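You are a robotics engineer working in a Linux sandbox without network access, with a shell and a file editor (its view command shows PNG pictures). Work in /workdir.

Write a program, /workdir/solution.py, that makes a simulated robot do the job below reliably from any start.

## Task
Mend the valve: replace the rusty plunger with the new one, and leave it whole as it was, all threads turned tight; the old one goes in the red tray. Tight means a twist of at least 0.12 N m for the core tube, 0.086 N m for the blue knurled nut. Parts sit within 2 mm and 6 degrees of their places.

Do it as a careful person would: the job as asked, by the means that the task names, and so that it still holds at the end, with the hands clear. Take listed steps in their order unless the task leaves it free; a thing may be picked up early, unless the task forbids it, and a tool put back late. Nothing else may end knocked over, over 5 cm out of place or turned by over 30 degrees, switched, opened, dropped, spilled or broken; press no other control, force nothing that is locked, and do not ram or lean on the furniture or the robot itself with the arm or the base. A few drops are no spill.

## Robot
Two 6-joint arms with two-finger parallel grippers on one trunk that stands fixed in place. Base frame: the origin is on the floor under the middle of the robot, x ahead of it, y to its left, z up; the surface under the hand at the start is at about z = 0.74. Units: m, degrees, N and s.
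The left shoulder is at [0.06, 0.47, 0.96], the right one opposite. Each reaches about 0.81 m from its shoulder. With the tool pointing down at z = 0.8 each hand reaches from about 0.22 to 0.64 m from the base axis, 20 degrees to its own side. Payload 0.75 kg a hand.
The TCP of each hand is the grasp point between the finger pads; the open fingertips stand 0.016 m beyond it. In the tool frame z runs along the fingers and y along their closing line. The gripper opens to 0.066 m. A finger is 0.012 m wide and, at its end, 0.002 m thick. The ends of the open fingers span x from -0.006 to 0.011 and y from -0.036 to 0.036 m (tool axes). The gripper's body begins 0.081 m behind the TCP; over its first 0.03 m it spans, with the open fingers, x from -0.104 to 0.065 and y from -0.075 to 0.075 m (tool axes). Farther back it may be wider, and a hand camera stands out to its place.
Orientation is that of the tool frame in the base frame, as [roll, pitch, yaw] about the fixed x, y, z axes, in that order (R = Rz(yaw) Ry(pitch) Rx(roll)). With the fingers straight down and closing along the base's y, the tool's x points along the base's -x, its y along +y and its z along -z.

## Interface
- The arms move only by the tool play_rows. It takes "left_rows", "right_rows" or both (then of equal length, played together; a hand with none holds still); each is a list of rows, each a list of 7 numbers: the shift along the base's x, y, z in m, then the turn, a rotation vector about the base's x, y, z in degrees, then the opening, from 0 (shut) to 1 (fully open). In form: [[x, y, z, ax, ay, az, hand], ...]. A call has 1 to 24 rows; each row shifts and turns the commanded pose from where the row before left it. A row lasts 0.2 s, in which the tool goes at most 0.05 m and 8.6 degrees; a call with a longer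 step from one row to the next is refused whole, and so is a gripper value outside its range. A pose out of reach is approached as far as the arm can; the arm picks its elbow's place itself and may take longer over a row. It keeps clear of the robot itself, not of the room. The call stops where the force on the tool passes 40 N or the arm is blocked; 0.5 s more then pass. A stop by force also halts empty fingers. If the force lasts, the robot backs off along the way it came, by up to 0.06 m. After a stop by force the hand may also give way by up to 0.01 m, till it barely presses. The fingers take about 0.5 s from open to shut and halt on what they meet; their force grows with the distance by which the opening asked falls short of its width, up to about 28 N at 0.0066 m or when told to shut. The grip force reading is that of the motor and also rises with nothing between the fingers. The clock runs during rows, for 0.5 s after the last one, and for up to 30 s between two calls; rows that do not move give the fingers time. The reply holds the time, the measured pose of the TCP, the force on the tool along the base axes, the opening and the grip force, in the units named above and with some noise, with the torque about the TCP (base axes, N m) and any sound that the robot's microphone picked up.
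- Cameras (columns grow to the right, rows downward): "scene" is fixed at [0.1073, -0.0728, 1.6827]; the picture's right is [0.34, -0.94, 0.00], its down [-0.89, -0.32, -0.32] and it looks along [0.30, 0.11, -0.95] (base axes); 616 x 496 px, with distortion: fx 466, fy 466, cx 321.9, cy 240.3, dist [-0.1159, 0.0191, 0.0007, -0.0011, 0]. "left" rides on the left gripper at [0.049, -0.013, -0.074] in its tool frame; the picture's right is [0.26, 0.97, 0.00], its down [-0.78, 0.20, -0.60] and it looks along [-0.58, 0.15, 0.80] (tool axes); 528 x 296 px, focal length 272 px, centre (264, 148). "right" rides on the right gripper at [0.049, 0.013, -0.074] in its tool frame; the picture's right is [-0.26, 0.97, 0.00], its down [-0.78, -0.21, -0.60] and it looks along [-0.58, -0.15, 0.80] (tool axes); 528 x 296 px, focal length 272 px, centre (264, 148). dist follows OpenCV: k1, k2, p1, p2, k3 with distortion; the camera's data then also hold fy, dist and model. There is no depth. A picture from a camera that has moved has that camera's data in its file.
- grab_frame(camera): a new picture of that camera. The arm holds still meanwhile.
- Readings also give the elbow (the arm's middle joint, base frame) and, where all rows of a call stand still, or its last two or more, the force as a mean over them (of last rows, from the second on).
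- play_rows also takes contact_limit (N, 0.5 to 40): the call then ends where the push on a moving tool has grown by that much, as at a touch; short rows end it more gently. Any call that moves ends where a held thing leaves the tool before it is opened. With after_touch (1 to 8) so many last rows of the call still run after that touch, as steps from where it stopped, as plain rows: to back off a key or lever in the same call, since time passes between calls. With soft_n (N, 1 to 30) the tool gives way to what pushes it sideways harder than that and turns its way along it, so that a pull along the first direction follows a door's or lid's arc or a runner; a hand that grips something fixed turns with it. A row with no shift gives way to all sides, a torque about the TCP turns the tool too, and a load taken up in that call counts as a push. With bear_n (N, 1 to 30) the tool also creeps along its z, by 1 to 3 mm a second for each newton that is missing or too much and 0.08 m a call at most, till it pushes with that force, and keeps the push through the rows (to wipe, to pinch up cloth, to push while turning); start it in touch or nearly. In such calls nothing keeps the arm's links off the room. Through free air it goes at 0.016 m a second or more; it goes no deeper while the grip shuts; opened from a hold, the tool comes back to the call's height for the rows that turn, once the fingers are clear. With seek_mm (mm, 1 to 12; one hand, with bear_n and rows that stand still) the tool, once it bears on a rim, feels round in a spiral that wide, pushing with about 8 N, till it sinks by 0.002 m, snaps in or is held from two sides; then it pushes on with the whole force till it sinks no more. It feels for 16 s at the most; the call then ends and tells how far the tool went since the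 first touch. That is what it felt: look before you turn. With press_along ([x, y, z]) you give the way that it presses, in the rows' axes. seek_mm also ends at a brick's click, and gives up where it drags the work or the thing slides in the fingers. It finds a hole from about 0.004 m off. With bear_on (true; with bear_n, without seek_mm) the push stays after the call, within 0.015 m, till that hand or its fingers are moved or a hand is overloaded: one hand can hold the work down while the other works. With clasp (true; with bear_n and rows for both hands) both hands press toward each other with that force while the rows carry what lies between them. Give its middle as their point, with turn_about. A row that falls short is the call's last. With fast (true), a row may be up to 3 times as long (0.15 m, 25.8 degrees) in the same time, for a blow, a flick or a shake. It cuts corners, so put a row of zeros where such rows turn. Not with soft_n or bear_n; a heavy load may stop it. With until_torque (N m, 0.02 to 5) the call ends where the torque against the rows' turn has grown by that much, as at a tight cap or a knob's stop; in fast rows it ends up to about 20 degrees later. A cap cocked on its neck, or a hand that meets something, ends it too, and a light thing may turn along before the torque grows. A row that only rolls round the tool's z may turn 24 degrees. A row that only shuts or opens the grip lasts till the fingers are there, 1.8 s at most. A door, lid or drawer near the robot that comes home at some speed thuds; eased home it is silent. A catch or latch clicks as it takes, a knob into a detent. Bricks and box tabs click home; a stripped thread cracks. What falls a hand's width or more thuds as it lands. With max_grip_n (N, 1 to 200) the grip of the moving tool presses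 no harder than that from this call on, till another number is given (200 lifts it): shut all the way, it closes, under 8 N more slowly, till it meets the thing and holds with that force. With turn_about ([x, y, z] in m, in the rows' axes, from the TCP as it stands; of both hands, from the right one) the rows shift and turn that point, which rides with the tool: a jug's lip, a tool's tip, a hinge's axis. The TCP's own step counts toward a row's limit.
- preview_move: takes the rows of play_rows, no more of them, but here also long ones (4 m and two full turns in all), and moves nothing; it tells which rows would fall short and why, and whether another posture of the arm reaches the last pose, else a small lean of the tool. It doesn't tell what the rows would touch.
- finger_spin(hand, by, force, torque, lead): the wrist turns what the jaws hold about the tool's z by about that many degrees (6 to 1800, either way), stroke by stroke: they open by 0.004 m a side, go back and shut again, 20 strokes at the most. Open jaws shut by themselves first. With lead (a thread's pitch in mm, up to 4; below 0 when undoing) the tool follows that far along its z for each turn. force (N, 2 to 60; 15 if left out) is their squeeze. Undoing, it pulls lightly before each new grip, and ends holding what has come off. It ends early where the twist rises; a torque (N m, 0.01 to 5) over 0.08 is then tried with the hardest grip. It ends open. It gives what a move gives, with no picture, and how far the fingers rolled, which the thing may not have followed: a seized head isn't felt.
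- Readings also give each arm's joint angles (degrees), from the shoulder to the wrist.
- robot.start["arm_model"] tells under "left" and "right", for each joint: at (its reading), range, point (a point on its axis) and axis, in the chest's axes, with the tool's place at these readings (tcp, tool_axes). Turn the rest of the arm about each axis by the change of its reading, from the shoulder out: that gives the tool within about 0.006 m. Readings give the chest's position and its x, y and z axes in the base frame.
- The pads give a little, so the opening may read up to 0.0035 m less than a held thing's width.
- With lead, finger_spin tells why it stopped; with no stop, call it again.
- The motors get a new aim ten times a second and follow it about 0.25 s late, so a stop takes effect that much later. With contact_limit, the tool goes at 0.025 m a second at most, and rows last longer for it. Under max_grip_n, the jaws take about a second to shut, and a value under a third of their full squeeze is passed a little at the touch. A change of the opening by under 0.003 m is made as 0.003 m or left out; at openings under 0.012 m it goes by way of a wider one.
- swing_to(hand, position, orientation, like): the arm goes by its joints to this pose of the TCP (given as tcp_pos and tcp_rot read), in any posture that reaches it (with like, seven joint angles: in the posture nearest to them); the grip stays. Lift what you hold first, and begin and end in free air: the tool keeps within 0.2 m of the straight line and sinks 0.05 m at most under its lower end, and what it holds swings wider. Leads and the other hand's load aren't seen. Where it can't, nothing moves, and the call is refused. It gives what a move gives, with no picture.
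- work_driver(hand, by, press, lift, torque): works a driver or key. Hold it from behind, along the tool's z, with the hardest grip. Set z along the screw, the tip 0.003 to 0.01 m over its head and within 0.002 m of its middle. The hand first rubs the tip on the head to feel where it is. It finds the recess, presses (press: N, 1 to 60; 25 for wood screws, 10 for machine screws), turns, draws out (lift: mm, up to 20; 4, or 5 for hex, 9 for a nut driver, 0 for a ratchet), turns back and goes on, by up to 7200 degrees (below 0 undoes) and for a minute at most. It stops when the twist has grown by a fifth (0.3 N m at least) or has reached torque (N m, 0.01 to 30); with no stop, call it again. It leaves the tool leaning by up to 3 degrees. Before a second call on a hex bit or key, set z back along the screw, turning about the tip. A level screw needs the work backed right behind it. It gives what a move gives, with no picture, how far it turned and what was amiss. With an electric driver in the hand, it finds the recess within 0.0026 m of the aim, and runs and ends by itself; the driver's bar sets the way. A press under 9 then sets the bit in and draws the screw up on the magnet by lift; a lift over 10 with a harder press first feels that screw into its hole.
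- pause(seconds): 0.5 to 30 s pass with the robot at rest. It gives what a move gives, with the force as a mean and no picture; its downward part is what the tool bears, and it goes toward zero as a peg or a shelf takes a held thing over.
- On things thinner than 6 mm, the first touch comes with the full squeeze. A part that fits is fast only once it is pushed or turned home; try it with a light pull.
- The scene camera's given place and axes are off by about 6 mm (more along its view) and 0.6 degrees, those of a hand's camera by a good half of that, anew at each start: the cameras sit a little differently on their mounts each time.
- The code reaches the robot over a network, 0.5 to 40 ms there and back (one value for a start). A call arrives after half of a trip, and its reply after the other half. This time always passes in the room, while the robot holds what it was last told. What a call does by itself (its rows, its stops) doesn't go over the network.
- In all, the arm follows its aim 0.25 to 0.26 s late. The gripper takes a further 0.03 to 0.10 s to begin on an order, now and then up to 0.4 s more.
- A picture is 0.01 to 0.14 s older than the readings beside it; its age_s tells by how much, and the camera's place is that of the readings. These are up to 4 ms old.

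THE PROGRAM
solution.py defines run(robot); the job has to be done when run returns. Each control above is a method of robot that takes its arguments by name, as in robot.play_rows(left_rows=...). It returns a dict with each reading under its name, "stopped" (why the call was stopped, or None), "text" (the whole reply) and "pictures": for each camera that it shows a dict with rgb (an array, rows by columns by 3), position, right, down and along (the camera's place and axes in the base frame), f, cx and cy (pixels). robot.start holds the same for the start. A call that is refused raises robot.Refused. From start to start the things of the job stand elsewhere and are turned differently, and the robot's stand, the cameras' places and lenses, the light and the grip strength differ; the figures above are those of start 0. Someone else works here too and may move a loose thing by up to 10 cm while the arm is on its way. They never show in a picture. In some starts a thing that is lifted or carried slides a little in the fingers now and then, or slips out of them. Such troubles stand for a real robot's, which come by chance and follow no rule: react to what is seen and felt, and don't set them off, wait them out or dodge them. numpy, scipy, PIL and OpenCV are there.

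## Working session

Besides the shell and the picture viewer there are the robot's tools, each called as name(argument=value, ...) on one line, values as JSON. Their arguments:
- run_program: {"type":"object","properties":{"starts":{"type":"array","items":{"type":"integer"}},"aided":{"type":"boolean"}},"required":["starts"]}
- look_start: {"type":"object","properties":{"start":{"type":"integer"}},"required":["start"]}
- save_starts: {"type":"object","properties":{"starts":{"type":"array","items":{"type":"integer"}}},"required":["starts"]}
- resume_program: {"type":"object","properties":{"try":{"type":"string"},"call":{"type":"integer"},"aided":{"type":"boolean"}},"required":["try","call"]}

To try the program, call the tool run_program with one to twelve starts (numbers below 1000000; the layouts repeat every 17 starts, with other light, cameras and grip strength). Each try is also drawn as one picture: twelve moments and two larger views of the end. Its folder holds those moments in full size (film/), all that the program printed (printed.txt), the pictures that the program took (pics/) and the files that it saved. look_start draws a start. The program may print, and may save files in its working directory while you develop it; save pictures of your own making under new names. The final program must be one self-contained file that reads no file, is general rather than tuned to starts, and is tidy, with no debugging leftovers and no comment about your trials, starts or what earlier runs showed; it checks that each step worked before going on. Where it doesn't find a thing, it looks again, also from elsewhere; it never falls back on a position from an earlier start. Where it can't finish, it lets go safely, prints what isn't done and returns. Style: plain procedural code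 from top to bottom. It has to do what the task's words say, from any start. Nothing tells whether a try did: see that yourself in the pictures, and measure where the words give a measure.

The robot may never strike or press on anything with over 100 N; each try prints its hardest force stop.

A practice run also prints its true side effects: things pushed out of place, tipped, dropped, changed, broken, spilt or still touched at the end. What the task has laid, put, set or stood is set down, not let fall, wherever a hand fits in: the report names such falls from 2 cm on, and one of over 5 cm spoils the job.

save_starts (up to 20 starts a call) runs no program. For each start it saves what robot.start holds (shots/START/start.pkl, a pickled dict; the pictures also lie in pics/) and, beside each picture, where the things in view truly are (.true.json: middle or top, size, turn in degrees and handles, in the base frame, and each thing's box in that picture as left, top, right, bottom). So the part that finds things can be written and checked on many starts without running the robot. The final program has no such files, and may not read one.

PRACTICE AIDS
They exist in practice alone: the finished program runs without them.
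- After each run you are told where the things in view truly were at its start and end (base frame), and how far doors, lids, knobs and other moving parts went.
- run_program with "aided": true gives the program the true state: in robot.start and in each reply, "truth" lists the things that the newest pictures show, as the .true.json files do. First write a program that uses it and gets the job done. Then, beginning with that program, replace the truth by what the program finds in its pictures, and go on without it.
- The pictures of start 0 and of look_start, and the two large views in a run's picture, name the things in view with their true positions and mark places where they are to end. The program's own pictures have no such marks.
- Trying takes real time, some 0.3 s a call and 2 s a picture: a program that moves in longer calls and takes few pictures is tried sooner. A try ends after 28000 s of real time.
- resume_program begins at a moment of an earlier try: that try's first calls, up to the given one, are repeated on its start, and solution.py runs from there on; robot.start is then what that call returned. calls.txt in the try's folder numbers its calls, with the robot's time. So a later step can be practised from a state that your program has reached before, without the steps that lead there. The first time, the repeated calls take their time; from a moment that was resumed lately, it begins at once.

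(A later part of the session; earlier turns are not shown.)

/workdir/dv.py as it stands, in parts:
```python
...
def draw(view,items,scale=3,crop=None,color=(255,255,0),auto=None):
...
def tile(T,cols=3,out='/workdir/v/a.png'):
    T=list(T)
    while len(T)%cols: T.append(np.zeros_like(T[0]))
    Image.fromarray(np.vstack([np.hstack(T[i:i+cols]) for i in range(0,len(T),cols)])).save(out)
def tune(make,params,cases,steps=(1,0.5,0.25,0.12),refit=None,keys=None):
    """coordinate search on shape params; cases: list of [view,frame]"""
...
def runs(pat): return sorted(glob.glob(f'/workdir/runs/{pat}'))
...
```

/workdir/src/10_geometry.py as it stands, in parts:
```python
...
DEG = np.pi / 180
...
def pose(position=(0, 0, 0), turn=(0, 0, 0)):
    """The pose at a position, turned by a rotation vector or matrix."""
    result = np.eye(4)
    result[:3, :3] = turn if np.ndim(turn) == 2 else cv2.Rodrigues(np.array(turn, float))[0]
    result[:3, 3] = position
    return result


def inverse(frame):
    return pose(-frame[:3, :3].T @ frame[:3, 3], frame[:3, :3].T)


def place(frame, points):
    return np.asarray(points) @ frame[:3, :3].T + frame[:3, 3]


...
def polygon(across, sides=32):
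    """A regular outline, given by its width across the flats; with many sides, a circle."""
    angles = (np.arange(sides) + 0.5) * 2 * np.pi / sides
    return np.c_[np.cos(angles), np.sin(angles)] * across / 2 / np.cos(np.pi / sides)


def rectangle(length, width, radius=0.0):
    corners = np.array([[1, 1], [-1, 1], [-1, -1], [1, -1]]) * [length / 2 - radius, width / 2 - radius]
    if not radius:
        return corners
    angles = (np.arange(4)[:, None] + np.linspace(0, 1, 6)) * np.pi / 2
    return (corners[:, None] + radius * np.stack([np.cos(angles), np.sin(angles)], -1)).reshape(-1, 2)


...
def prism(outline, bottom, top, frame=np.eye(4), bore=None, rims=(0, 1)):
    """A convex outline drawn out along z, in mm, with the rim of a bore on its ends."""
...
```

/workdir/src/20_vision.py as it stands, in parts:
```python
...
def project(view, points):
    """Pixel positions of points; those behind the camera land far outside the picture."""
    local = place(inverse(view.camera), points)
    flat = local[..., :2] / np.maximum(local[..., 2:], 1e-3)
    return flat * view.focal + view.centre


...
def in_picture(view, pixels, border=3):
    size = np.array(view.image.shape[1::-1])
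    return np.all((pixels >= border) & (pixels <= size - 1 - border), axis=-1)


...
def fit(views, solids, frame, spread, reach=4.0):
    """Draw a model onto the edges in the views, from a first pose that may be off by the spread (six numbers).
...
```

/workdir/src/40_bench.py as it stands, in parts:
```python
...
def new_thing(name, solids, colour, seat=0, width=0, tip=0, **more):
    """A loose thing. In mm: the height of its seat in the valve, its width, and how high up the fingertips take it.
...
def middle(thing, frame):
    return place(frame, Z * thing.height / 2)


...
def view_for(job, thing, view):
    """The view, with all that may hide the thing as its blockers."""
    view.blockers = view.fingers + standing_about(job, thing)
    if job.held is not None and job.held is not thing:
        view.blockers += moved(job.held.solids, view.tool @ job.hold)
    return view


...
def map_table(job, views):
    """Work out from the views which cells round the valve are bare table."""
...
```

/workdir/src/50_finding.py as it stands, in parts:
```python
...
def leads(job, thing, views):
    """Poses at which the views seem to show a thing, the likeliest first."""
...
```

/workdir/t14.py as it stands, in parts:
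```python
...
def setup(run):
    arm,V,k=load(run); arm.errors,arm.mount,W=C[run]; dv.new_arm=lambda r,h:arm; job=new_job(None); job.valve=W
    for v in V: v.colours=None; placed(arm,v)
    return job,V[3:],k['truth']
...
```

```bash
cd /workdir && cat src/40_bench.py src/50_finding.py; cat dv.py; cat t14.py
```

```text
# ---------------------------------------------------------------- what is known of the bench

CELL = 5 * MM


def new_thing(name, solids, colour, seat=0, width=0, tip=0, **more):
    """A loose thing. In mm: the height of its seat in the valve, its width, and how high up the fingertips take it.

    `colour` tells its pixels by their redness, blueness and lightness against the table's.
    """
    corners = np.concatenate([solid.corners for solid in solids])
    thing = SimpleNamespace(
        name=name, solids=solids, colour=colour, seat=pose(Z * seat * MM), width=width * MM, tip=tip * MM,
        corners=corners, height=corners[:, 2].max(), period=0, lying=90 * DEG, squeeze=200, twist=0,
        pose=None, last_seen=None, seated=seat > 0, strokes=0)
    vars(thing).update(more)
    return thing


def new_job(robot):
    def reddish(red, blue, light):
        return (red > 0.18) & (blue < 0)

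    def steel(red, blue, light):
        return (red < 0.22) & (abs(blue) < 0.2)

    job = SimpleNamespace(
        arm=new_arm(robot, "left"), valve=None, held=None, hold=None,
        nut=new_thing("nut", NUT, lambda red, blue, light: blue > 0.1, 113, 28, 2, twist=0.14),
        coil=new_thing("coil", COIL, lambda red, blue, light: light < -0.4, 74, 38.5, 14, period=360 * DEG),
        tube=new_thing("core tube", TUBE, lambda red, blue, light: blue < 0.15, 56, 17.6, 28, period=60 * DEG,
                       lying=103.6 * DEG, twist=0.45),
        spring=new_thing("spring", SPRING, reddish, 80, 12.1, 3, squeeze=10),
        old=new_thing("rusty plunger", PLUNGER, reddish, 42, 13.9, 23),
        new=new_thing("new plunger", PLUNGER, steel, 42, 13.9, 23, seated=False),
        tray=new_thing("red tray", TRAY, lambda red, blue, light: red > 0.3, period=180 * DEG, lying=None))
    job.things = [job.nut, job.coil, job.tube, job.spring, job.old, job.new, job.tray]
    return job


def table(job):
    return job.valve[2, 3]


def middle(thing, frame):
    return place(frame, Z * thing.height / 2)


def upright(frame):
    return frame[2, 2] > 0.94


def outward(job, point):
    """The heading from the shoulder to a point."""
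    return heading(point - job.arm.points[1])


def valve_solids(job):
    """The valve with those parts that are on it and show."""
    shown = [job.nut, job.coil] if job.coil.seated else [job.tube] if job.tube.seated else []
    return BODY + [solid for part in shown if part.seated and part is not job.held and part is not job.tube
                   for solid in stacked(part.solids, part.seat)]


def standing_about(job, but=None):
    """The solids of the valve and of all things that rest at known places, but one."""
    solids = moved(BODY, job.valve)
    for thing in job.things:
        frame = job.valve @ thing.seat if thing.seated else thing.pose
        if frame is not None and thing is not but and thing is not job.held:
            solids += moved(thing.solids, frame)
    return solids


def view_for(job, thing, view):
    """The view, with all that may hide the thing as its blockers."""
    view.blockers = view.fingers + standing_about(job, thing)
    if job.held is not None and job.held is not thing:
        view.blockers += moved(job.held.solids, view.tool @ job.hold)
    return view


def distance_to(solids, points):
    """At least how far points are from the nearest of some solids; inside one, below zero."""
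    return np.min([(points @ solid.planes[:, :3].T + solid.planes[:, 3]).max(-1) for solid in solids], axis=0)


def on_plate(job, points):
    return np.all(abs(place(inverse(job.valve), points)[..., :2]) < [70 * MM, 40 * MM], axis=-1)


def floor_under(job, point):
    """The height of what a thing would rest on there: the table, the valve's plate or the tray's floor."""
    in_tray = job.tray.pose is not None and np.all(abs(place(inverse(job.tray.pose), point)[:2]) < [47 * MM, 35 * MM])
    return table(job) + (7.5 if on_plate(job, point) else 4 if in_tray else 0) * MM


def table_like(job, colour):
    """Where colours are the table's; in shadow it is darker and greener."""
    red, blue, light = np.moveaxis(colour[..., :3] - job.table_colour, -1, 0)
    return (red < 0.04) & (red > -0.18) & (abs(blue) < 0.06) & (light > -0.9)


def map_table(job, views):
    """Work out from the views which cells round the valve are bare table."""
    steps = np.arange(-0.45, 0.45, CELL)
    job.cells = job.valve[:3, 3] + np.stack(np.meshgrid(steps, steps, [0], indexing="ij"), -1)[:, :, 0]
    near = np.linalg.norm(job.cells - job.valve[:3, 3], axis=2) < 0.15
    seen, shown = [], []
    for view in views:
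        pixels = project(view, job.cells)
        covered = silhouette(view, view_for(job, None, view).blockers, 3).astype(np.float32)
        seen.append(in_picture(view, pixels) & (sample(covered, pixels) == 0))
        shown.append(sample(colours(view), pixels))
    seen, shown = np.array(seen), np.array(shown)
    job.table_colour = np.median(shown[seen & near], axis=0)[:3]
    bare = (seen & table_like(job, shown)).sum(0) > 0.35 * seen.sum(0)
    bare |= distance_to(standing_about(job), job.cells + Z * 4 * MM) < 10 * MM
    labels = cv2.connectedComponents(cv2.morphologyEx(bare.astype(np.uint8), cv2.MORPH_OPEN, np.ones((7, 7))))[1]
    job.bare = labels == np.bincount(labels[near & (labels > 0)]).argmax()


def spread_from(mask):
    """How far each cell of a mask is from its edge."""
    return cv2.distanceTransform(mask.astype(np.uint8), cv2.DIST_L2, 5) * CELL


def at_cells(job, values, points):
    index = np.round((points[..., :2] - job.cells[0, 0, :2]) / CELL).astype(int).clip(0, len(values) - 1)
    return values[index[..., 0], index[..., 1]]


def hand_points(opening):
    """Points on the outside of the fingers, the gripper's body and the wrist, in the tool's frame."""
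    points = [[x, side * (opening / 2 / MM + y), 16 - up] for side in (1, -1) for up in (0, 6, 14, 25, 38, 52, 70)
              for x in (-1.4 - 0.35 * up, 8.6 + 0.2 * up) for y in (0, 2 + 0.4 * up)]
    points += [[x, y, z] for x in np.linspace(-104, 65, 9) for y in np.linspace(-75, 75, 7) for z in (-81, -111)]
    points += [[*corner, z] for corner in polygon(90, 8) for z in (-150, -190, -230)]
    return np.array(points) * MM


def crowding(job, tool, opening, but=None):
    """How badly the hand lacks room at a pose: 0 with ample room, 1 where it touches something.

    Whatever isn't bare table is taken as a hill that rises steeply from its edge.
    """
    local = hand_points(opening)
    points, wanted = place(tool, local), 4 * MM + 0.25 * (16 * MM - local[:, 2]).clip(0, 0.1)
    height = points[:, 2] - table(job)
    inside = at_cells(job, spread_from(~job.bare) - spread_from(job.bare), points)
    hill = np.maximum(np.maximum(height - 0.02, 0) / 2.5 - inside, height - 0.3)
    room = np.minimum(distance_to(standing_about(job, but) + [PLATFORM], points), hill)
    return max(np.max(1 - np.minimum(room, 3 * height) / wanted), 0)


def free_spots(job):
    """Places on the table with room for a part and the hand, the best first and well apart."""
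    from_valve = np.linalg.norm(job.cells - job.valve[:3, 3], axis=2)
    from_shoulder = np.linalg.norm((job.cells - job.arm.points[1])[..., :2], axis=2)
    room = np.min([spread_from(job.bare) - 0.01, distance_to(standing_about(job), job.cells + Z * 4 * MM) - 0.01,
                   from_valve - 0.085, job.cells[..., 0] - PLATFORM.corners[:, 0].max() - 0.04,
                   0.6 - from_shoulder, from_shoulder - 0.22], axis=0)
    merit, spots = np.minimum(room, 0.05) - 0.1 * from_valve, []
    for _ in range(6):
        spots.append(job.cells[np.unravel_index(merit.argmax(), merit.shape)])
        merit[np.linalg.norm(job.cells - spots[-1], axis=2) < 0.05] = -1
    return spots
# ---------------------------------------------------------------- finding things

def unexplained(job, view):
    """The pixels that show neither the table, the valve's plate nor anything known; and those of the known things."""
    colour, plate = colours(view), moved(BODY[1:2], job.valve)
    others = [solid for solid in view.blockers if not np.array_equal(solid.corners, plate[0].corners)]
    known = silhouette(view, others, 3) | silhouette(view, view.fingers, 6)
    known |= silhouette(view, plate, 3) & (cv2.erode(silhouette(view, plate).astype(np.uint8), np.ones((5, 5))) == 0)
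    plain = np.where(silhouette(view, plate), colour[..., 1] - job.table_colour[1] > 0.1,
                     table_like(job, colour) & (abs(colour[..., 3]) < 0.11))
    return ~plain & ~known, known


def coloured_like(job, thing, view):
    return thing.colour(*np.moveaxis(colours(view)[..., :3] - job.table_colour, 2, 0))


def resting(job, thing, point):
    """The poses in which a thing may rest with its middle over a point."""
    turns = [pose(turn=Z * yaw) for yaw in np.arange(0, max(thing.period, 0.1), 15 * DEG)]
    if thing.lying:
        turns += [pose(turn=Z * yaw) @ pose(turn=Y * thing.lying) for yaw in np.arange(0, 360, 20) * DEG]
    floor = floor_under(job, point) if thing.lying else table(job)
    return [shifted(turn, np.r_[(point - middle(thing, turn))[:2], floor - place(turn, thing.corners)[:, 2].min()])
            for turn in turns]


def stands_out(job, thing, frame, views, masks):
    """How well a thing's outline at a pose is filled with its colour and set off from what is round it (up to 1)."""
    solids, sums = moved(thing.solids, frame), np.zeros(4)
    for view, (odd, known) in zip(views, masks):
        inside = silhouette(view, solids) & ~known
        ring = silhouette(view, solids, 9) & ~silhouette(view, solids, 4) & ~known
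        sums += [(odd & coloured_like(job, thing, view))[inside].sum(), inside.sum(), odd[ring].sum(), ring.sum()]
    return sums[0] / (sums[1] + 60) - sums[2] / (sums[3] + 1)


def leads(job, thing, views):
    """Poses at which the views seem to show a thing, the likeliest first."""
    views = [view_for(job, thing, view) for view in views]
    masks = [unexplained(job, view) for view in views]
    size = np.ptp(thing.corners, axis=0)
    near_table, results = spread_from(~job.bare) < max(size) / 2 + 0.015, []
    for view, (odd, _) in zip(views, masks):
        for area, pixel in patches(odd & coloured_like(job, thing, view), 7):
            point = on_plane(view, pixel, table(job) + min(size) / 2)
            scale = view.focal / np.linalg.norm(point - view.camera[:3, 3])
            share = area / scale ** 2 / np.prod(np.sort(size)[1:])
            if not (0.08 < share < 2.2 and scale > 600 and at_cells(job, near_table, point)):
                continue
            found = match(view, thing.solids, resting(job, thing, point), int((max(size) / 3 + 0.01) * scale), ON_FLOOR)
            found = fit(views, thing.solids, min(resting(job, thing, middle(thing, found.pose)), key=lambda rest: (
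                np.linalg.norm(step_between(rest, found.pose)[3:]))), ON_FLOOR, 3)
            results.append((found.score * stands_out(job, thing, found.pose, views, masks), found.score, found.pose))
    return sorted(results, key=lambda result: -result[0])


ON_FLOOR = [4 * MM, 4 * MM, 0.6 * MM, 0.3 * DEG, 0.3 * DEG, 12 * DEG]
import glob, pickle, sys, numpy as np, cv2
from PIL import Image
exec(compile(''.join(open(f).read() for f in sorted(glob.glob('/workdir/src/[0-8]*.py'))),'lib','exec'))
np.set_printoptions(suppress=True,precision=2,linewidth=200)
def draw(view,items,scale=3,crop=None,color=(255,255,0),auto=None):
    v=cv2.resize(np.clip(view.image,0,255).astype(np.uint8),None,fx=scale,fy=scale,interpolation=cv2.INTER_CUBIC); allp=[]
    for solids,frame in items:
        _,px,_=visible_edges(view,solids,frame,3); allp.append(px)
        for p in px: cv2.circle(v,(int((p[0]+.5)*scale),int((p[1]+.5)*scale)),1 if scale>2.5 else 0,color,-1)
    if auto:
        c=np.concatenate(allp); c=(c.min(0)+c.max(0))/2 if len(c) else np.array([264,148]); 
        v=np.pad(v,((auto[1],auto[1]),(auto[0],auto[0]),(0,0))); x=int(c[0]*scale+auto[0]/2); y=int(c[1]*scale+auto[1]/2); v=v[y:y+auto[1],x:x+auto[0]]
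    if crop: v=v[int(crop[1]*scale):int(crop[3]*scale),int(crop[0]*scale):int(crop[2]*scale)]
    return np.ascontiguousarray(v[::-1,::-1])
def tile(T,cols=3,out='/workdir/v/a.png'):
    T=list(T)
    while len(T)%cols: T.append(np.zeros_like(T[0]))
    Image.fromarray(np.vstack([np.hstack(T[i:i+cols]) for i in range(0,len(T),cols)])).save(out)
def tune(make,params,cases,steps=(1,0.5,0.25,0.12),refit=None,keys=None):
    """coordinate search on shape params; cases: list of [view,frame]"""
    def score(p):
        S=make(**p); t=0;n=0
        for view,frame in cases:
            _,px,nn=visible_edges(view,S,frame)
            if len(px)<2: continue
            o,s=edge_peaks(view,px,nn,3); t+=((s*np.exp(-0.5*(o/1.0)**2)).max(1)-0.35).sum(); n+=len(px)
        return t
    p=dict(params); best=score(p)
    for st in steps:
        for k in (keys or p):
            for sg in (1,-1):
                while True:
                    q=dict(p); q[k]+=sg*st; s=score(q)
                    if s>best: best,p=s,q
                    else: break
        if refit: refit(make(**p)); best=score(p)
    return {k:round(v,2) for k,v in p.items()}
def lv(run,k):
    d=pickle.load(open(f'/workdir/runs/{run}/views/{k:03d}.pkl','rb')); d['image']=d['image'].astype(np.float32); return SimpleNamespace(**d)
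U6=np.array([1e3]*3+[57.3]*3)
def runs(pat): return sorted(glob.glob(f'/workdir/runs/{pat}'))
def load(run):
    d,k=pickle.load(open(f'{run}/a.pkl','rb')); arm=SimpleNamespace(**d); V=[]
    for f in sorted(glob.glob(f'{run}/views/*.pkl')):
        x=pickle.load(open(f,'rb')); x['image']=x['image'].astype(np.float32); x['maps']=None; V.append(SimpleNamespace(**x))
    return arm,V,k
def replace(arm,v):
    v.tool=true_tool(arm,v.joints,v.read,arm.errors); v.camera=v.tool@arm.mount; v.blockers=moved(fingers(v.opening),v.tool); return v
from dv import *
import time,dv
C=pickle.load(open('cal.pkl','rb'))
def setup(run):
    arm,V,k=load(run); arm.errors,arm.mount,W=C[run]; dv.new_arm=lambda r,h:arm; job=new_job(None); job.valve=W
    for v in V: v.colours=None; placed(arm,v)
    return job,V[3:],k['truth']
if __name__=='__main__':
  for run in runs('029*')+runs('030*'):
    t0=time.time(); job,V,tr=setup(run); c=tr['core tube']; P=pose([*c['centre'][:2],.74],Z*c['yaw']*DEG); map_table(job,V); out=[]
    for th,n in ((job.tray,'red tray'),(job.new,'new plunger')):
        true=place(job.valve@inverse(P),tr[n]['centre']); L=leads(job,th,V)
        out.append(f'{len(L)}: '+' '.join(f'{a:.2f}/{s:.2f}/{np.linalg.norm(middle(th,p)-true)*1e3:.0f}{"" if upright(p) else "L%d"%(heading(p[:3,2])/DEG)}' for a,s,p in (L[:2]+[l for l in L[2:] if np.linalg.norm(middle(th,l[2])-true)>.02][:2])))
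        th.pose=L[0][2] if L else None
    print(run[-8:],f'{time.time()-t0:.0f}s',' | '.join(out),flush=True)
```

```bash
cd /workdir && cat xc.py; echo ------; cat x6.py; echo -----; cat t8.py; echo ----; cat t9.py; echo; echo ----; cat x5.py
```

```text
WHOLE=BODY+stacked(COIL,pose([0,0,.074]))+stacked(NUT,pose([0,0,.113]))
def aim_at(arm,point,yaw,lean,dist):
    T=pointing([0,0,0],yaw,lean); C=T@arm.mount
    return shifted(T,point-C[:3,3]-C[:3,:3]@unit(np.array([0,-0.13,1]))*dist)
def cal(robot):
    arm=new_arm(robot,'left'); other=new_arm(robot,'right')
    move(other,pointing([0.3,-0.3,1.04],0))
    c=truth(robot.start,'core tube'); V0=pose([*c['centre'][:2],0.74],Z*c['yaw']*DEG); V=V0
    for k,(yaw,lean,dist) in enumerate([(-30,0,.24),(20,0,0.19),(-100,0,.19),(-45,0,.17)]):
        move(arm,aim_at(arm,V[:3,3]+[0,0,.06],yaw*DEG,lean*DEG,dist))
        v=look(arm)
        if k==0: dbg('mount',find_mount(arm,v),arm.mount[:3,3]*1e3)
        g=search(v,WHOLE,[nudged(V,np.r_[0,0,0,0,0,a*DEG]) for a in (-6,-3,0,3,6)],40)
        f=fit([v],WHOLE,g[0][1],[.01]*3+[.07]*3,6); f=fit([v],WHOLE,f.pose,[.01]*3+[.07]*3,2.5)
        dbg(k,f.score,step_between(V,f.pose)*U6)
        add_sighting(arm,v,f); V=calibrate(arm,V0,[.0002,.0002,.0002,1e-4,1e-4,0.002])
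    save_arm(arm,'cal',V=V)
    return arm,V
def spin(arm,**k):
    r=note(arm,arm.robot.finger_spin(hand=arm.hand,**k)); dbg('spin',k,r['t'],arm.tool[:3,3]*1e3,r[arm.hand+'_opening'],r[arm.hand+'_grip_force'],r['stopped'],extra(r),r[arm.hand+'_joint angles'][-1]); 
    tell(r); return r
def tell(r,names=('core tube','plunger','spring')):
    dbg('  truth',[(t['name'],t.get('centre'),t.get('yaw'),t.get('tilt')) for t in r.get('truth',[]) if any(n in t['name'] for n in names) and 'holder' not in t['name']])
def yaw_of(arm): return heading(-arm.tool[:3,0])
def spin_to(arm,q6): return roll(arm,q6*DEG-arm.joints[5])
def unscrew(arm,P,z,width,strokes,pitch):
    for s in range(strokes):
        spin_to(arm,-160)
        settle(arm,pointing(P+[0,0,z],yaw_of(arm)))
        set_jaws(arm,0); 
        for k in range(4): roll(arm,80*DEG,pitch*80/360); 
        z+=pitch*320/360
        T=arm.tool; move(arm,shifted(T,Z*0.006)); tell(look2(arm))
        if arm.tool[2,3]-T[2,3]>0.004: return True
        move(arm,T); set_jaws(arm,width)
def look2(arm):
    look(arm); return arm.reply
def down_to(arm,T,**o):
    move(arm,shifted(T,Z*0.02)); settle(arm,T,within=0.8*MM,tries=4)
def park(arm,xy,z,yaw,width):
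    T=arm.tool; h=T[2,3]
    move(arm,pointing([*xy,h],yaw)); move(arm,pointing([*xy,z+.012],yaw)); settle(arm,pointing([*xy,z+.005],yaw),within=2*MM)
    move(arm,pointing([*xy,z-.002],yaw),speed=.002); tell(look2(arm))
    set_jaws(arm,width); move(arm,pointing([*xy,z+.03],yaw),speed=.01); tell(look2(arm)); move(arm,pointing([*xy,h],yaw))
def survey(arm,p,views):
    for yaw,lean,dist in views:
        move(arm,aim_at(arm,np.array(p),yaw*DEG,lean*DEG,dist)); look(arm)
def grab(arm,p,yaw,width,x=.0036,**o):
    T=pointing(p,yaw)@pose([-x,0,0])
    move(arm,in_reach(arm,shifted(T,Z*0.05))); set_jaws(arm,width); settle(arm,shifted(T,Z*.03),within=.001,height=.003); look(arm)
    move(arm,shifted(T,Z*.004),speed=.01); settle(arm,T,within=.0005); look(arm)
    set_jaws(arm,0,**o); tell(look2(arm)); return T
def inhand(arm,model,guess,spread=(.0015,.0003,.0005,.003,.02,.003)):
    v=look(arm); v.camera=arm.mount; v.blockers=moved(fingers(arm.opening),pose())
    f=fit([v],model,guess,list(spread),4); dbg('inhand',f.score,f.count,f.pose[:3,3]*1e3,f.pose[:3,2]); return f.pose
def refind(arm,V,model=BODY):
    v=look(arm); f=fit([v],model,V,[.001,.001,.0003,.002,.002,.002],3); dbg('valve',f.score,f.count,step_between(V,f.pose)*U6); return f.pose
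def upright(arm,H,p,yaw):
    """tool pose that holds the part (pose H in the tool) upright at p"""
    T=pointing([0,0,0],yaw); a=T[:3,:3]@H[:3,2]; T=nudged(T,np.r_[0,0,0,np.cross(a,Z)]); return shifted(T,p-place(T,H[:3,3]))
def sink(arm,T,point,z1,step=.001,n=20):
    out=[]
    for k in range(n):
        if arm.tool[2,3]<T[2,3]+z1: break
        A=backward(arm,shifted(forward(arm,arm.aim)[0],-Z*step),arm.aim)[0]; r=_drive(arm,[A+np.eye(6)[5]*6*DEG,A])
        m=(place(arm.tool,point)-place(T,point))*1e3; out.append(f"({m[0]:.1f},{m[1]:.1f},{m[2]:.1f}|{r['left_contact_force'][2]:.0f})")
        if r['left_contact_force'][2]>9: break
    dbg('sink',' '.join(out))
def fetch(arm,model,guess,zt,width,x,yaw=-45*DEG,**o):
    """pick a part standing at guess (pose); TCP zt above its bottom"""
    T=pointing(guess[:3,3]+Z*zt,yaw)@pose([-x,0,0]); move(arm,shifted(arm.tool,Z*max(0,.91-arm.tool[2,3])))
    move(arm,shifted(T,Z*(.91-T[2,3]))); set_jaws(arm,width); move(arm,shifted(T,Z*.035),still=3)
    v=look(arm); g=search(v,model,[guess],12,True)[0][1]; f=fit([v],model,g,[.002,.002,.0002,.002,.002,.1],3); dbg('found',f.score,step_between(guess,f.pose)*U6)
    T=pointing(f.pose[:3,3]+Z*zt,yaw)@pose([-x,0,0]); lower(arm,T); settle(arm,T,within=.0007,height=.0015)
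    set_jaws(arm,0,**o); tell(look2(arm))
    H=inverse(arm.tool)@f.pose; H[1,3]=0; H=inhand(arm,model,H)
    move(arm,shifted(arm.tool,Z*.02),speed=.005); move(arm,shifted(arm.tool,Z*(.80+zt+.07-arm.tool[2,3]))); return inhand(arm,model,H)
def put(arm,H,p,first,yaw=-45*DEG,guided=0,press=4):
    T=upright(arm,H,p,yaw); pt=H[:3,3]
    move(arm,shifted(T,Z*(arm.tool[2,3]-T[2,3]))); move(arm,shifted(T,Z*(first+.012)),speed=.01)
    g=lower(arm,T,pt,first+.002,guided,press); dbg('GAP',g*1e3); tell(look2(arm)); return g
------
def run(robot):
    arm=new_arm(robot,'left'); other=new_arm(robot,'right')
    move(other,pointing([0.3,-0.33,1.06],0))
    S=arm.points[1]
    for b in (-45,-15,-70):
        move(arm,pointing([*(S+level(b*DEG)*.36)[:2],1.06],b*DEG)); v=look(arm,'high')
        if b==-45: dbg('mount',find_mount(arm,v))
    c=truth(robot.start,'core tube') or truth(arm.reply,'core tube'); P=np.array([*c['centre'][:2],.74]); out=heading(P-S)
    move(arm,eyeing(arm,P+Z*.06,out,.33)); look(arm,'cal')
    for yaw,dist in [(0,.24),(60,.19),(110,.2),(-55,.19),(-105,.2),(5,.17)]:
        move(arm,eyeing(arm,P+Z*.06,out+yaw*DEG,dist)); look(arm,'cal')
    for yaw in range(-150,151,60):
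        move(arm,in_reach(arm,pointing(P+Z*.22,out+yaw*DEG))); look(arm,'pan')
    save_arm(arm,'a',truth=_TRUTH)
-----
from dv import *
WHOLE=BODY+stacked(COIL,pose([0,0,.074]))+stacked(NUT,pose([0,0,.113]))
def tint(img):
    l=np.log(cv2.GaussianBlur(img,(0,0),1.0)+8); return l[...,0]-l[...,1],l[...,2]-l[...,1],l[...,1]
for run in runs('029*')+runs('030*'):
    arm,V,k=load(run); T=k['truth']; c=T['core tube']; P=pose([*c['centre'][:2],.74],Z*c['yaw']*DEG)
    v=replace(arm,V[0]); r,b,g=tint(v.image)
    m=((r-b>0.35)&(r<0.4)&(b<-0.2)&(g>np.log(60))).astype(np.uint8); m=cv2.morphologyEx(m,cv2.MORPH_CLOSE,np.ones((7,7)))
    n,lab,st,cen=cv2.connectedComponentsWithStats(m); res=[]
    for i in np.argsort(-st[1:,4])[:4]+1:
        if st[i,4]<60: continue
        p=on_plane(v,cen[i],.74+.04); p[2]=.74
        gs=search(v,WHOLE,[pose(p,Z*a*DEG) for a in range(0,180,10)],22,True)
        fs=[fit([v],WHOLE,fit([v],WHOLE,g_[1],[.02]*3+[.08]*3,5).pose,[.01]*3+[.04]*3,2.5) for g_ in gs[:2]]; f=max(fs,key=lambda f:f.score)
        res.append((st[i,4],round(gs[0][0],2),round(f.score,2),f.count,(step_between(P,f.pose)*U6).round(0) if f.score>.5 else ''))
    print(run[-8:],*res)
----
from dv import *
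WHOLE=BODY+stacked(COIL,pose([0,0,.074]))+stacked(NUT,pose([0,0,.113]))
def match(v,solids,frames,reach,spread,level=False,keep=2):
    fs=[fit([v],solids,fit([v],solids,g,spread,5).pose,np.array(spread)/2,2.5) for _,g in search(v,solids,frames,reach,level)[:keep]]
    return max(fs,key=lambda f:f.score)
out={}
for run in runs('029*')+runs('030*'):
    arm,V,k=load(run); T=k['truth']; c=T['core tube']; P=pose([*c['centre'][:2],.74],Z*c['yaw']*DEG)
    arm.reply=None; import dv; dv.note=lambda *a:None
    v=replace(arm,V[0]); f=match(v,WHOLE,[nudged(P,np.r_[0,0,0,0,0,a*DEG]) for a in (-5,0,5)],40,[.02]*3+[.08]*3,True)
    W0=pose([*f.pose[:2,3],.74],Z*heading(f.pose[:3,0])); W=f.pose; log=[f'{f.score:.2f}']
    for v in V[3:]:
        replace(arm,v); f=match(v,WHOLE,[nudged(W,np.r_[0,0,0,0,0,a*DEG]) for a in (-4,0,4)],40,[.01]*3+[.06]*3)
        s=step_between(W,f.pose)*U6; log.append(f'{f.score:.2f}/{np.linalg.norm(s[:3]):.1f}/{np.linalg.norm(s[3:]):.1f}')
        if f.score>.48 and f.count>150: add_sighting(arm,v,f); W=calibrate(arm,W0,[.05,.05,.0015,1e-3,1e-3,.2])
    print(run[-8:],' '.join(log)); print('     ',step_between(P,W)*U6,arm.errors/DEG)
    out[run]=(arm.errors,arm.mount,W)
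pickle.dump(out,open('cal.pkl','wb'))

----
def run(robot):
    other=new_arm(robot,'right'); move(other,pointing([0.3,-0.3,1.04],0))
    arm=new_arm(robot,'left')
    C=pointing([.375,.155,.97],-45*DEG)
    note(arm,robot.swing_to(hand='left',position=C[:3,3].tolist(),orientation=Rotation.from_matrix(C[:3,:3]).as_euler('xyz',degrees=True).tolist()))
    A0=arm.aim=backward(arm,C,arm.joints)[0]; R=pose(turn=Z*45*DEG)[:3,:3]; E=np.eye(6)
    robot.pause(seconds=30)
    def e(): return R@(arm.read[:3,3]-C[:3,3])*1e3
    for pat in ([],[3],[3,-3,3],[8],[1.5,0,1.5,0,1.5],[2,4,6,4,2],[8,16,8]):
        D=[]
        for k in range(24):
            a=np.array([np.sin(k*.52),np.cos(k*.52)])*.35; A=A0+(E[3]*a[0]+E[4]*a[1])*DEG
            _drive(arm,[A+E[5]*p*DEG for p in pat]+[A],1); D.append([*a,1,*e()[:2]])
        D=np.array(D); c=np.linalg.lstsq(D[:,:3],D[:,3:],rcond=None)[0]
        dbg(pat,'coef',c.T.ravel(),'res',(D[:,3:]-D[:,:3]@c).std(0))
        dbg('    ',D[:12,3].round(1),D[:12,4].round(1))
```

View /workdir/start0/pics/000_scene.png

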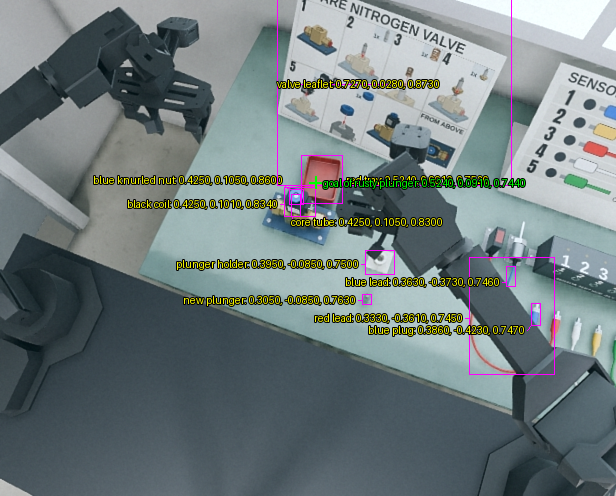

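```bash
cd /workdir && cat > t15.py <<'E'
from t14 import *
T=[]
for run in [r for r in runs('030*') if r[-2:] in ('31','40','47','49')]:
    job,V,tr=setup(run); c=tr['core tube']; P=pose([*c['centre'][:2],.74],Z*c['yaw']*DEG); map_table(job,V)
    job.tray.pose=leads(job,job.tray,V)[0][2]
    th=job.new; true=place(job.valve@inverse(P),tr['new plunger']['centre']); L=leads(job,th,V)
    print(run[-3:],[(round(a,2),round(s,2),int(np.linalg.norm(middle(th,p)-true)*1e3)) for a,s,p in L[:8]])
    items=[l[2] for l in L[:2]]+[pose(true-Z*.023)]
    for p in items:
        v=min([v for v in V if in_picture(v,project(v,middle(th,p)),20)],key=lambda v:np.linalg.norm(v.camera[:3,3]-p[:3,3]))
        T.append(draw(v,[(th.solids,p)],2,auto=(330,230)))
tile(T,3)
E
python t15.py
```

```text
t31 [(np.float64(0.3), np.float64(0.46), 118), (np.float64(0.2), np.float64(0.56), 1), (np.float64(0.2), np.float64(0.56), 1), (np.float64(0.2), np.float64(0.56), 1), (np.float64(0.19), np.float64(0.31), 148), (np.float64(0.04), np.float64(0.13), 430), (np.float64(0.01), np.float64(0.13), 308), (np.float64(-0.02), np.float64(0.23), 40)]
t40 [(np.float64(0.28), np.float64(0.42), 87), (np.float64(0.27), np.float64(0.61), 1), (np.float64(0.26), np.float64(0.6), 1), (np.float64(0.25), np.float64(0.41), 75), (np.float64(0.14), np.float64(0.41), 23), (np.float64(0.14), np.float64(0.41), 23), (np.float64(0.12), np.float64(0.38), 24), (np.float64(0.12), np.float64(0.37), 24)]
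t47 [(np.float64(0.31), np.float64(0.49), 48), (np.float64(0.25), np.float64(0.68), 0), (np.float64(0.25), np.float64(0.68), 0), (np.float64(0.25), np.float64(0.68), 0), (np.float64(0.25), np.float64(0.68), 0), (np.float64(0.25), np.float64(0.68), 0), (np.float64(0.25), np.float64(0.68), 0), (np.float64(0.24), np.float64(0.44), 62)]
t49 [(np.float64(0.32), np.float64(0.46), 87), (np.float64(0.26), np.float64(0.41), 62), (np.float64(0.2), np.float64(0.32), 89), (np.float64(0.18), np.float64(0.48), 24), (np.float64(0.18), np.float64(0.48), 24), (np.float64(0.17), np.float64(0.46), 24), (np.float64(0.16), np.float64(0.44), 24), (np.float64(0.16), np.float64(0.44), 24)]
```

View /workdir/v/a.png

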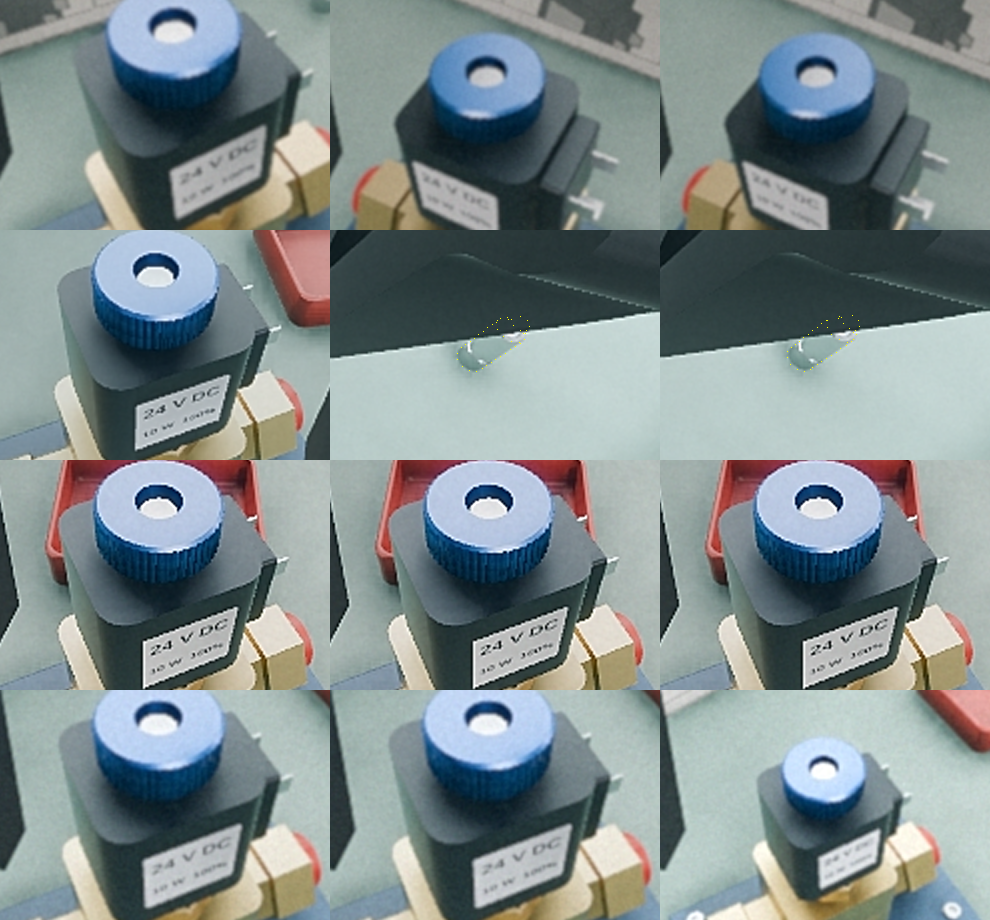

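```bash
cd /workdir && sed -i 's/        v=min(\[v for v in V.*/        v=max(V,key=lambda v:len(visible_edges(view_for(job,th,v),th.solids,p,4)[0]))/' t15.py && python t15.py >/dev/null
```

```text
(no output)
```

View /workdir/v/a.png

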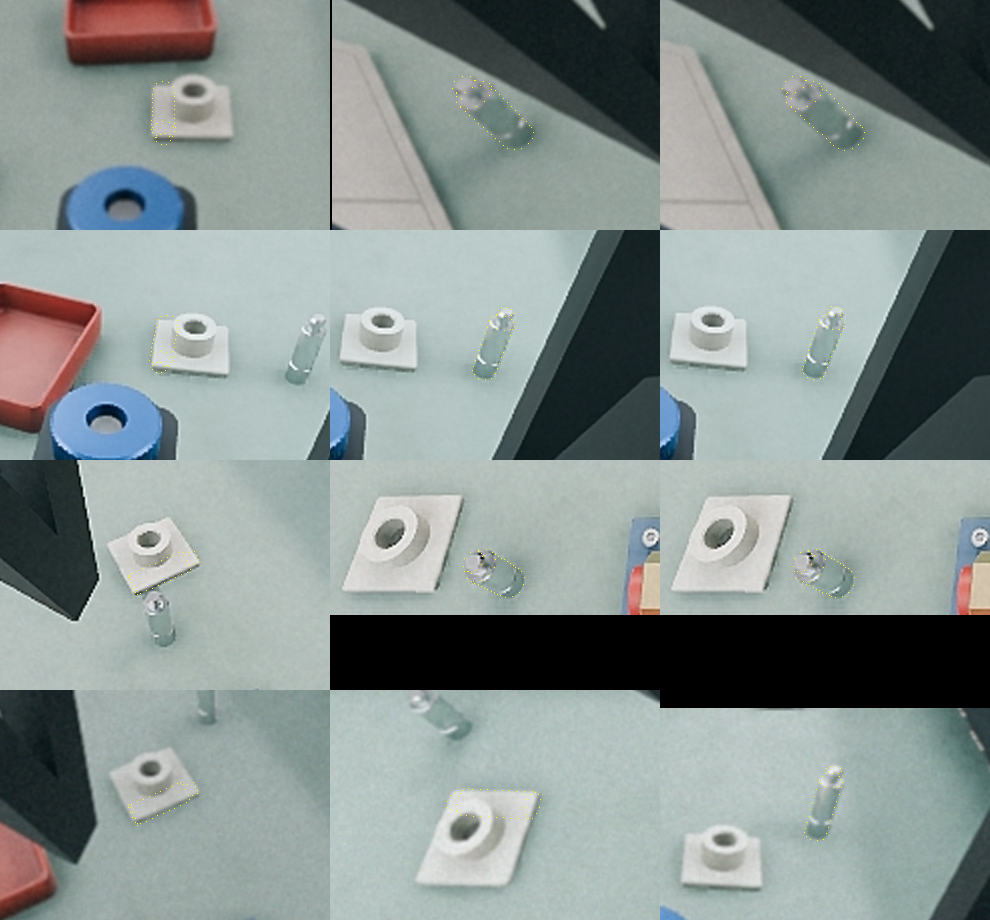

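```bash
cd /workdir && ls runs | tr '\n' ' '; ls runs/028*; for f in x2.py x3.py x4.py; do echo "--- $f"; cat $f | head -40; done; tail -25 runs/028*/dev.txt | cut -c1-170
```

```text
002_start0 003_start0 003_start1 003_start8 004_start8 005_start1 006_start1 007_start1 008_start1 009_start1 010_start1 011_start1 012_start1 013_start1 014_start1 014_start10 014_start3 014_start8 015_start1 016_start1 017_start1 018_start1 019_start1 020_start1 021_start1 022_start1 023_start1 024_start1 025_start1 026_start1 027_start1 028_start1 029_start0 029_start12 029_start2 029_start5 029_start7 029_start9 030_start20 030_start31 030_start33 030_start40 030_start47 030_start49 calls.txt
dev.txt
film
film.png
pics
printed.txt
solution.py
views
--- x2.py
def run(robot):
    arm=new_arm(robot,'left')
    T=pointing([0.375,0.155,0.92],-45*DEG); move(arm,T)
    def q(): return backward(arm,arm.read,arm.joints)[0]
    q0=q(); p0=arm.read
    def rep(tag): dbg(tag,np.degrees(q()-q0),step_between(p0,arm.read)[:3]*1e3,arm.reply['left_contact_force'],arm.reply['t'])
    for i in range(3): play(arm,[],still=1); rep('still')
    for i in range(2): note(arm,robot.pause(seconds=3)); rep('pause')
    cmd=np.zeros(6)
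    for d in [np.array([.2,.2,.2,.2,.2,.2])*DEG]*7+[np.array([-.2]*6)*DEG]*11:
        a=forward(arm,q0+cmd)[0]; cmd=cmd+d; b=forward(arm,q0+cmd)[0]
        play(arm,[step_between(a,b)],still=1); rep(f'{np.degrees(cmd[0]):.1f}')
    for d in [np.array([.05]*6)*DEG*-1]*8:
        a=forward(arm,q0+cmd)[0]; cmd=cmd+d; b=forward(arm,q0+cmd)[0]
        play(arm,[step_between(a,b)],still=1); rep(f'{np.degrees(cmd[0]):.2f}')
    for i in range(2): note(arm,robot.pause(seconds=3)); rep('pause')
--- x3.py
def run(robot):
    arm,V=cal(robot); P=V[:3,3]
    move(arm,pointing(P+[0,0,.16],-45*DEG)); set_jaws(arm,0.044)
    settle(arm,pointing(P+[0,0,.135],-45*DEG))
    dbg(unscrew(arm,P,.133,.044,4,.0015))
    move(arm,shifted(arm.tool,Z*0.03)); spin_to(arm,0); look(arm)
    save_arm(arm,'a',V=V)
--- x4.py
def tr(arm,name='blue knurled nut'):
    t=[t for t in arm.reply['truth'] if t['name']==name]; return t[0]['yaw'] if t else 999
def sweep(arm,step,n,limit=9):
    out=[]; p=arm.tool[:3,3]
    for i in range(n):
        r=roll(arm,step*DEG,still=3); d=np.linalg.norm(arm.tool[:2,3]-p[:2])*1e3; out.append(f"({arm.joints[5]/DEG:.1f} {lag(arm)[5]/DEG:.2f} {tr(arm):.0f} {tr(arm,'black coil'):.0f} T{r['left_torque'][2]:.2f} d{d:.1f}{extra(r)})")
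        if abs(r['left_torque'][2])>limit or d>3: break
    dbg('SW',' '.join(out))
def run(robot):
    arm,k=load_arm(robot,'/workdir/runs/026_start1/a.pkl'); V=k['V']; P=V[:3,3]; look(arm); arm.aim=arm.joints+SAG
    sweep(arm,-2,40); sweep(arm,2,25)
    for u in (.02,.05,.1,.15):
      for rate in (2,6):
        r=roll(arm,-(arm.joints[5]+92*DEG),rate=rate*DEG,until_torque=u); dbg('U',u,rate,arm.joints[5]/DEG,tr(arm),r['left_torque'][2],r['stopped'])
        roll(arm,-35*DEG-arm.joints[5])
SW (-93.7 1.04 -172 -91 T-0.11 d0.2) (-91.9 1.25 -172 -91 T-0.12 d0.9) (-89.9 1.24 -171 -91 T-0.14 d1.3) (-87.8 1.18 -170 -91 T-0.07 d1.3) (-85.8 1.12 -168 -91 T-0.11 d1.
   drive 1458.0 [376.57 159.37 871.07] lag [0. 0. 0. 0. 0. 0.] F [1.5, -0.8, 0.1] Tz -0.05 op 0.0257 30.2 stopped in row 7 (left hand): the torque grew by the amount aske
U 0.02 2 -63.72754089154437 -147.0 -0.05 stopped in row 7 (left hand): the torque grew by the amount asked; the commanded pose is now the measured one
   drive 1459.1 [374.17 159.5  871.14] lag [-0.15  0.04 -0.05 -0.17 -0.45 -0.43] F [-1.1, 1.3, 3.9] Tz -0.09 op 0.0257 30.2  {'turn_limit': 0.4014257279586958} 
   drive 1461.9 [377.27 159.77 871.18] lag [0. 0. 0. 0. 0. 0.] F [0.3, -0.5, 1.3] Tz -0.15 op 0.0254 29.5 stopped in row 8 (left hand): the torque grew by the amount aske
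U 0.02 6 -67.83279190763038 -149.0 -0.15 stopped in row 8 (left hand): the torque grew by the amount asked; the commanded pose is now the measured one
   drive 1463.0 [374.38 159.9  871.24] lag [-0.12  0.01 -0.   -0.36 -0.62 -0.01] F [-1.4, 0.6, 6.0] Tz -0.12 op 0.0254 29.4  {'turn_limit': 0.4014257279586958} 
   drive 1469.7 [377.67 160.07 871.18] lag [0. 0. 0. 0. 0. 0.] F [1.7, -0.8, 0.4] Tz -0.13 op 0.0248 30.5 stopped in row 19 (left hand): the torque grew by the amount ask
U 0.05 2 -70.50520581592274 -149.0 -0.13 stopped in row 19 (left hand): the torque grew by the amount asked; the commanded pose is now the measured one
   drive 1470.8 [374.28 160.8  871.03] lag [-0.11 -0.01 -0.01 -0.38 -0.82  0.68] F [-3.1, 0.8, 5.5] Tz -0.13 op 0.0248 30.1  {'turn_limit': 0.4014257279586958} 
   drive 1475.0 [379.38 160.95 871.39] lag [0. 0. 0. 0. 0. 0.] F [0.5, 0.2, 0.3] Tz -0.06 op 0.0242 29.6 stopped in row 9 (left hand): the torque grew by the amount asked
U 0.05 6 -76.53271082160369 -152.0 -0.06 stopped in row 9 (left hand): the torque grew by the amount asked; the commanded pose is now the measured one
   drive 1476.3 [374.18 162.59 871.41] lag [-0.28  0.07 -0.12 -0.16 -1.23  0.45] F [-5.0, 4.5, 6.7] Tz -0.17 op 0.0239 30.2  {'turn_limit': 0.4014257279586958} 
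   drive 1486.7 [387.84 169.07 871.99] lag [0. 0. 0. 0. 0. 0.] F [1.0, -0.6, 0.7] Tz 0.04 op 0.0 24.0 stopped in row 6 (left hand): the held thing left the tool; the comm
U 0.1 2 -90.7687406358381 -149.0 0.04 stopped in row 6 (left hand): the held thing left the tool; the commanded pose is now the measured one
   drive 1488.0 [388.36 170.87 871.48] lag [ 0.22  0.06 -0.21 -0.04  0.07  0.54] F [-0.2, 1.6, 0.5] Tz -0.11 op 0.0 23.7  {'turn_limit': 0.4014257279586958} 
   drive 1492.8 [387.85 170.18 871.59] lag [ 0.1   0.1  -0.25  0.01  0.16 -0.4 ] F [0.3, -0.2, -0.5] Tz 0.09 op 0.0 23.8  {'turn_limit': 0.4014257279586958, 'until_torque
U 0.1 6 -91.06039447916108 -150.0 0.09 None
   drive 1494.1 [388.25 171.17 871.58] lag [ 0.14  0.06 -0.2   0.19 -0.04  0.17] F [1.3, -0.2, 0.0] Tz -0.06 op 0.0 24.3  {'turn_limit': 0.4014257279586958} 
   drive 1502.7 [388.05 170.18 871.89] lag [ 0.12  0.1  -0.2   0.01  0.12 -0.46] F [-0.8, -0.1, 0.3] Tz 0.05 op 0.0 23.8  {'turn_limit': 0.4014257279586958, 'until_torque
U 0.15 2 -91.37584219959649 -150.0 0.05 None
   drive 1504.0 [388.45 170.47 871.99] lag [ 0.11  0.13 -0.22  0.15  0.14  0.3 ] F [1.0, 0.5, 0.0] Tz -0.07 op 0.0 23.2  {'turn_limit': 0.4014257279586958} 
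   drive 1506.7 [389.44 170.16 871.71] lag [ 0.16  0.09 -0.22  0.23  0.46 -0.49] F [1.5, -1.8, -0.3] Tz 0.04 op 0.0 24.2  {'turn_limit': 0.4014257279586958, 'until_torque
U 0.15 6 -91.21462235817788 -150.0 0.04 None
   drive 1508.1 [387.96 171.17 871.77] lag [ 0.15  0.09 -0.2   0.1  -0.11  0.53] F [-0.3, 0.8, -0.4] Tz -0.1 op 0.0 23.3  {'turn_limit': 0.4014257279586958} 
```

```bash
cd /workdir && grep -h '^SW' runs/028*/dev.txt | head -1 | cut -c1-1500; grep -h '^SW' runs/027*/dev.txt | head -3 | cut -c1-900; sed -n '/^def run/,$p' runs/026*/solution.py | head -30;  sed -n '/^def run/,$p' runs/025*/solution.py | head -30; cat runs/026*/printed.txt | tail -20
```

```text
SW (-46.6 -0.06 -137 -88 T0.05 d0.8) (-48.4 -0.22 -139 -88 T0.11 d0.7) (-50.7 0.08 -142 -88 T0.10 d0.7) (-52.6 -0.09 -143 -88 T0.07 d0.7) (-54.7 0.07 -146 -88 T0.08 d0.7) (-57.0 0.38 -148 -88 T0.07 d0.7) (-58.6 -0.10 -149 -88 T0.07 d0.7) (-60.5 -0.13 -151 -88 T0.16 d0.7) (-62.6 -0.02 -153 -88 T0.08 d0.7) (-64.5 -0.12 -155 -88 T0.14 d0.7) (-66.5 -0.15 -157 -88 T0.11 d0.7) (-68.8 0.14 -159 -88 T0.14 d0.7) (-70.3 -0.38 -161 -88 T0.20 d0.7) (-73.0 0.36 -163 -89 T0.05 d0.7) (-74.8 0.14 -165 -89 T0.09 d0.6) (-77.1 0.42 -167 -89 T0.14 d0.7) (-78.0 -0.69 -168 -89 T0.22 d0.6) (-80.3 -0.32 -170 -91 T0.24 d0.6) (-82.1 -0.61 -171 -91 T0.33 d0.8) (-84.4 -0.30 -171 -91 T0.27 d1.1) (-86.6 -0.10 -172 -91 T0.35 d1.5) (-87.9 -0.78 -172 -91 T0.40 d1.8) (-90.4 -0.27 -172 -91 T0.29 d2.2) (-92.0 -0.68 -172 -91 T0.30 d2.3) (-95.1 0.48 -172 -91 T0.09 d3.1)
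def run(robot):
    arm,k=load_arm(robot,'/workdir/runs/024_start1/a.pkl'); V=k['V']; P=V[:3,3]
    arm.aim=arm.joints+SAG
    roll(arm,-12.5*DEG,rate=3*DEG); let_go(arm,.056); move(arm,shifted(arm.tool,Z*.09))
    H=fetch(arm,COIL,pose([.382,.322,.74],-Z*90*DEG),.035,.06,.0036,yaw=-90*DEG)
    T=upright(arm,H,P+Z*.074,-90*DEG); pt=H[:3,3]
    move(arm,shifted(arm.tool,Z*(T[2,3]+.065-arm.tool[2,3]))); move(arm,shifted(T,Z*.065)); look(arm)
    g=lower(arm,T,pt,.053,.035,6); dbg('GAP',g*1e3); look(arm); dbg(tr(arm,'black coil')); let_go(arm,.06); move(arm,shifted(arm.tool,Z*.06))
    H=fetch(arm,NUT,pose([.293,.268,.74]),.018,.044,0,yaw=90*DEG)
    T=upright(arm,H,P+Z*.113,90*DEG); pt=H[:3,3]
    move(arm,shifted(arm.tool,Z*(T[2,3]+.03-arm.tool[2,3]))); move(arm,shifted(T,Z*.025)); look(arm)
    g=lower(arm,T,pt,.013,0,4); dbg('GAP',g*1e3); look(arm); dbg(tr(arm))
    save_arm(arm,'a',V=V)
def run(robot):
    arm,k=load_arm(robot,'/workdir/runs/024_start1/a.pkl'); V=k['V']; P=V[:3,3]
    look(arm)
    sweep(arm,.5,24); sweep(arm,-.5,40,.55); sweep(arm,.5,30); sweep(arm,-.5,40,.9); sweep(arm,.5,30)
```

```bash
cd /workdir && cat > t16.py <<'E'
from t14 import *
def make(a=48,h=4,d=26,t=20,b=15): return [prism(rectangle(a,a),0,h),prism(polygon(d),h,t,bore=b)]
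cases=[]
for run in runs('030*'):
    job,V,tr=setup(run); c=tr['core tube']; P=pose([*c['centre'][:2],.74],Z*c['yaw']*DEG); h=tr['plunger holder']
    F=job.valve@inverse(P)@pose([*h['centre'][:2],.74],Z*h['yaw']*DEG)
    th=new_thing('h',make(),None)
    for v in V:
        view_for(job,th,v); f=fit([v],make(),F,[.002]*3+[.005,.005,.05],3)
        if f.count>60: cases.append([v,f.pose])
print(len(cases),h)
def refit(S):
    for c in cases: c[1]=fit([c[0]],S,c[1],[.001]*3+[.003,.003,.02],2).pose
p=tune(make,dict(a=48,h=4,d=26,t=20,b=15),cases,refit=refit); print(p)
print(np.round([fit([c[0]],make(**p),c[1],[.001]*3+[.003,.003,.02],2).score for c in cases],2))
E
python t16.py
```

```text
24 {'name': 'plunger holder', 'centre': [0.345, -0.035, 0.75], 'size': [0.048, 0.048, 0.02], 'yaw': -90.0, 'tilt': 0, 'foot_top_z': [0.74, 0.76]}
{'a': 48.25, 'h': 4.13, 'd': 26.88, 't': 18.75, 'b': 14}
[0.75 0.77 0.79 0.77 0.7  0.73 0.73 0.88 0.83 0.74 0.85 0.85 0.87 0.85 0.79 0.77 0.85 0.84 0.81 0.85 0.85 0.8  0.75 0.75]
```

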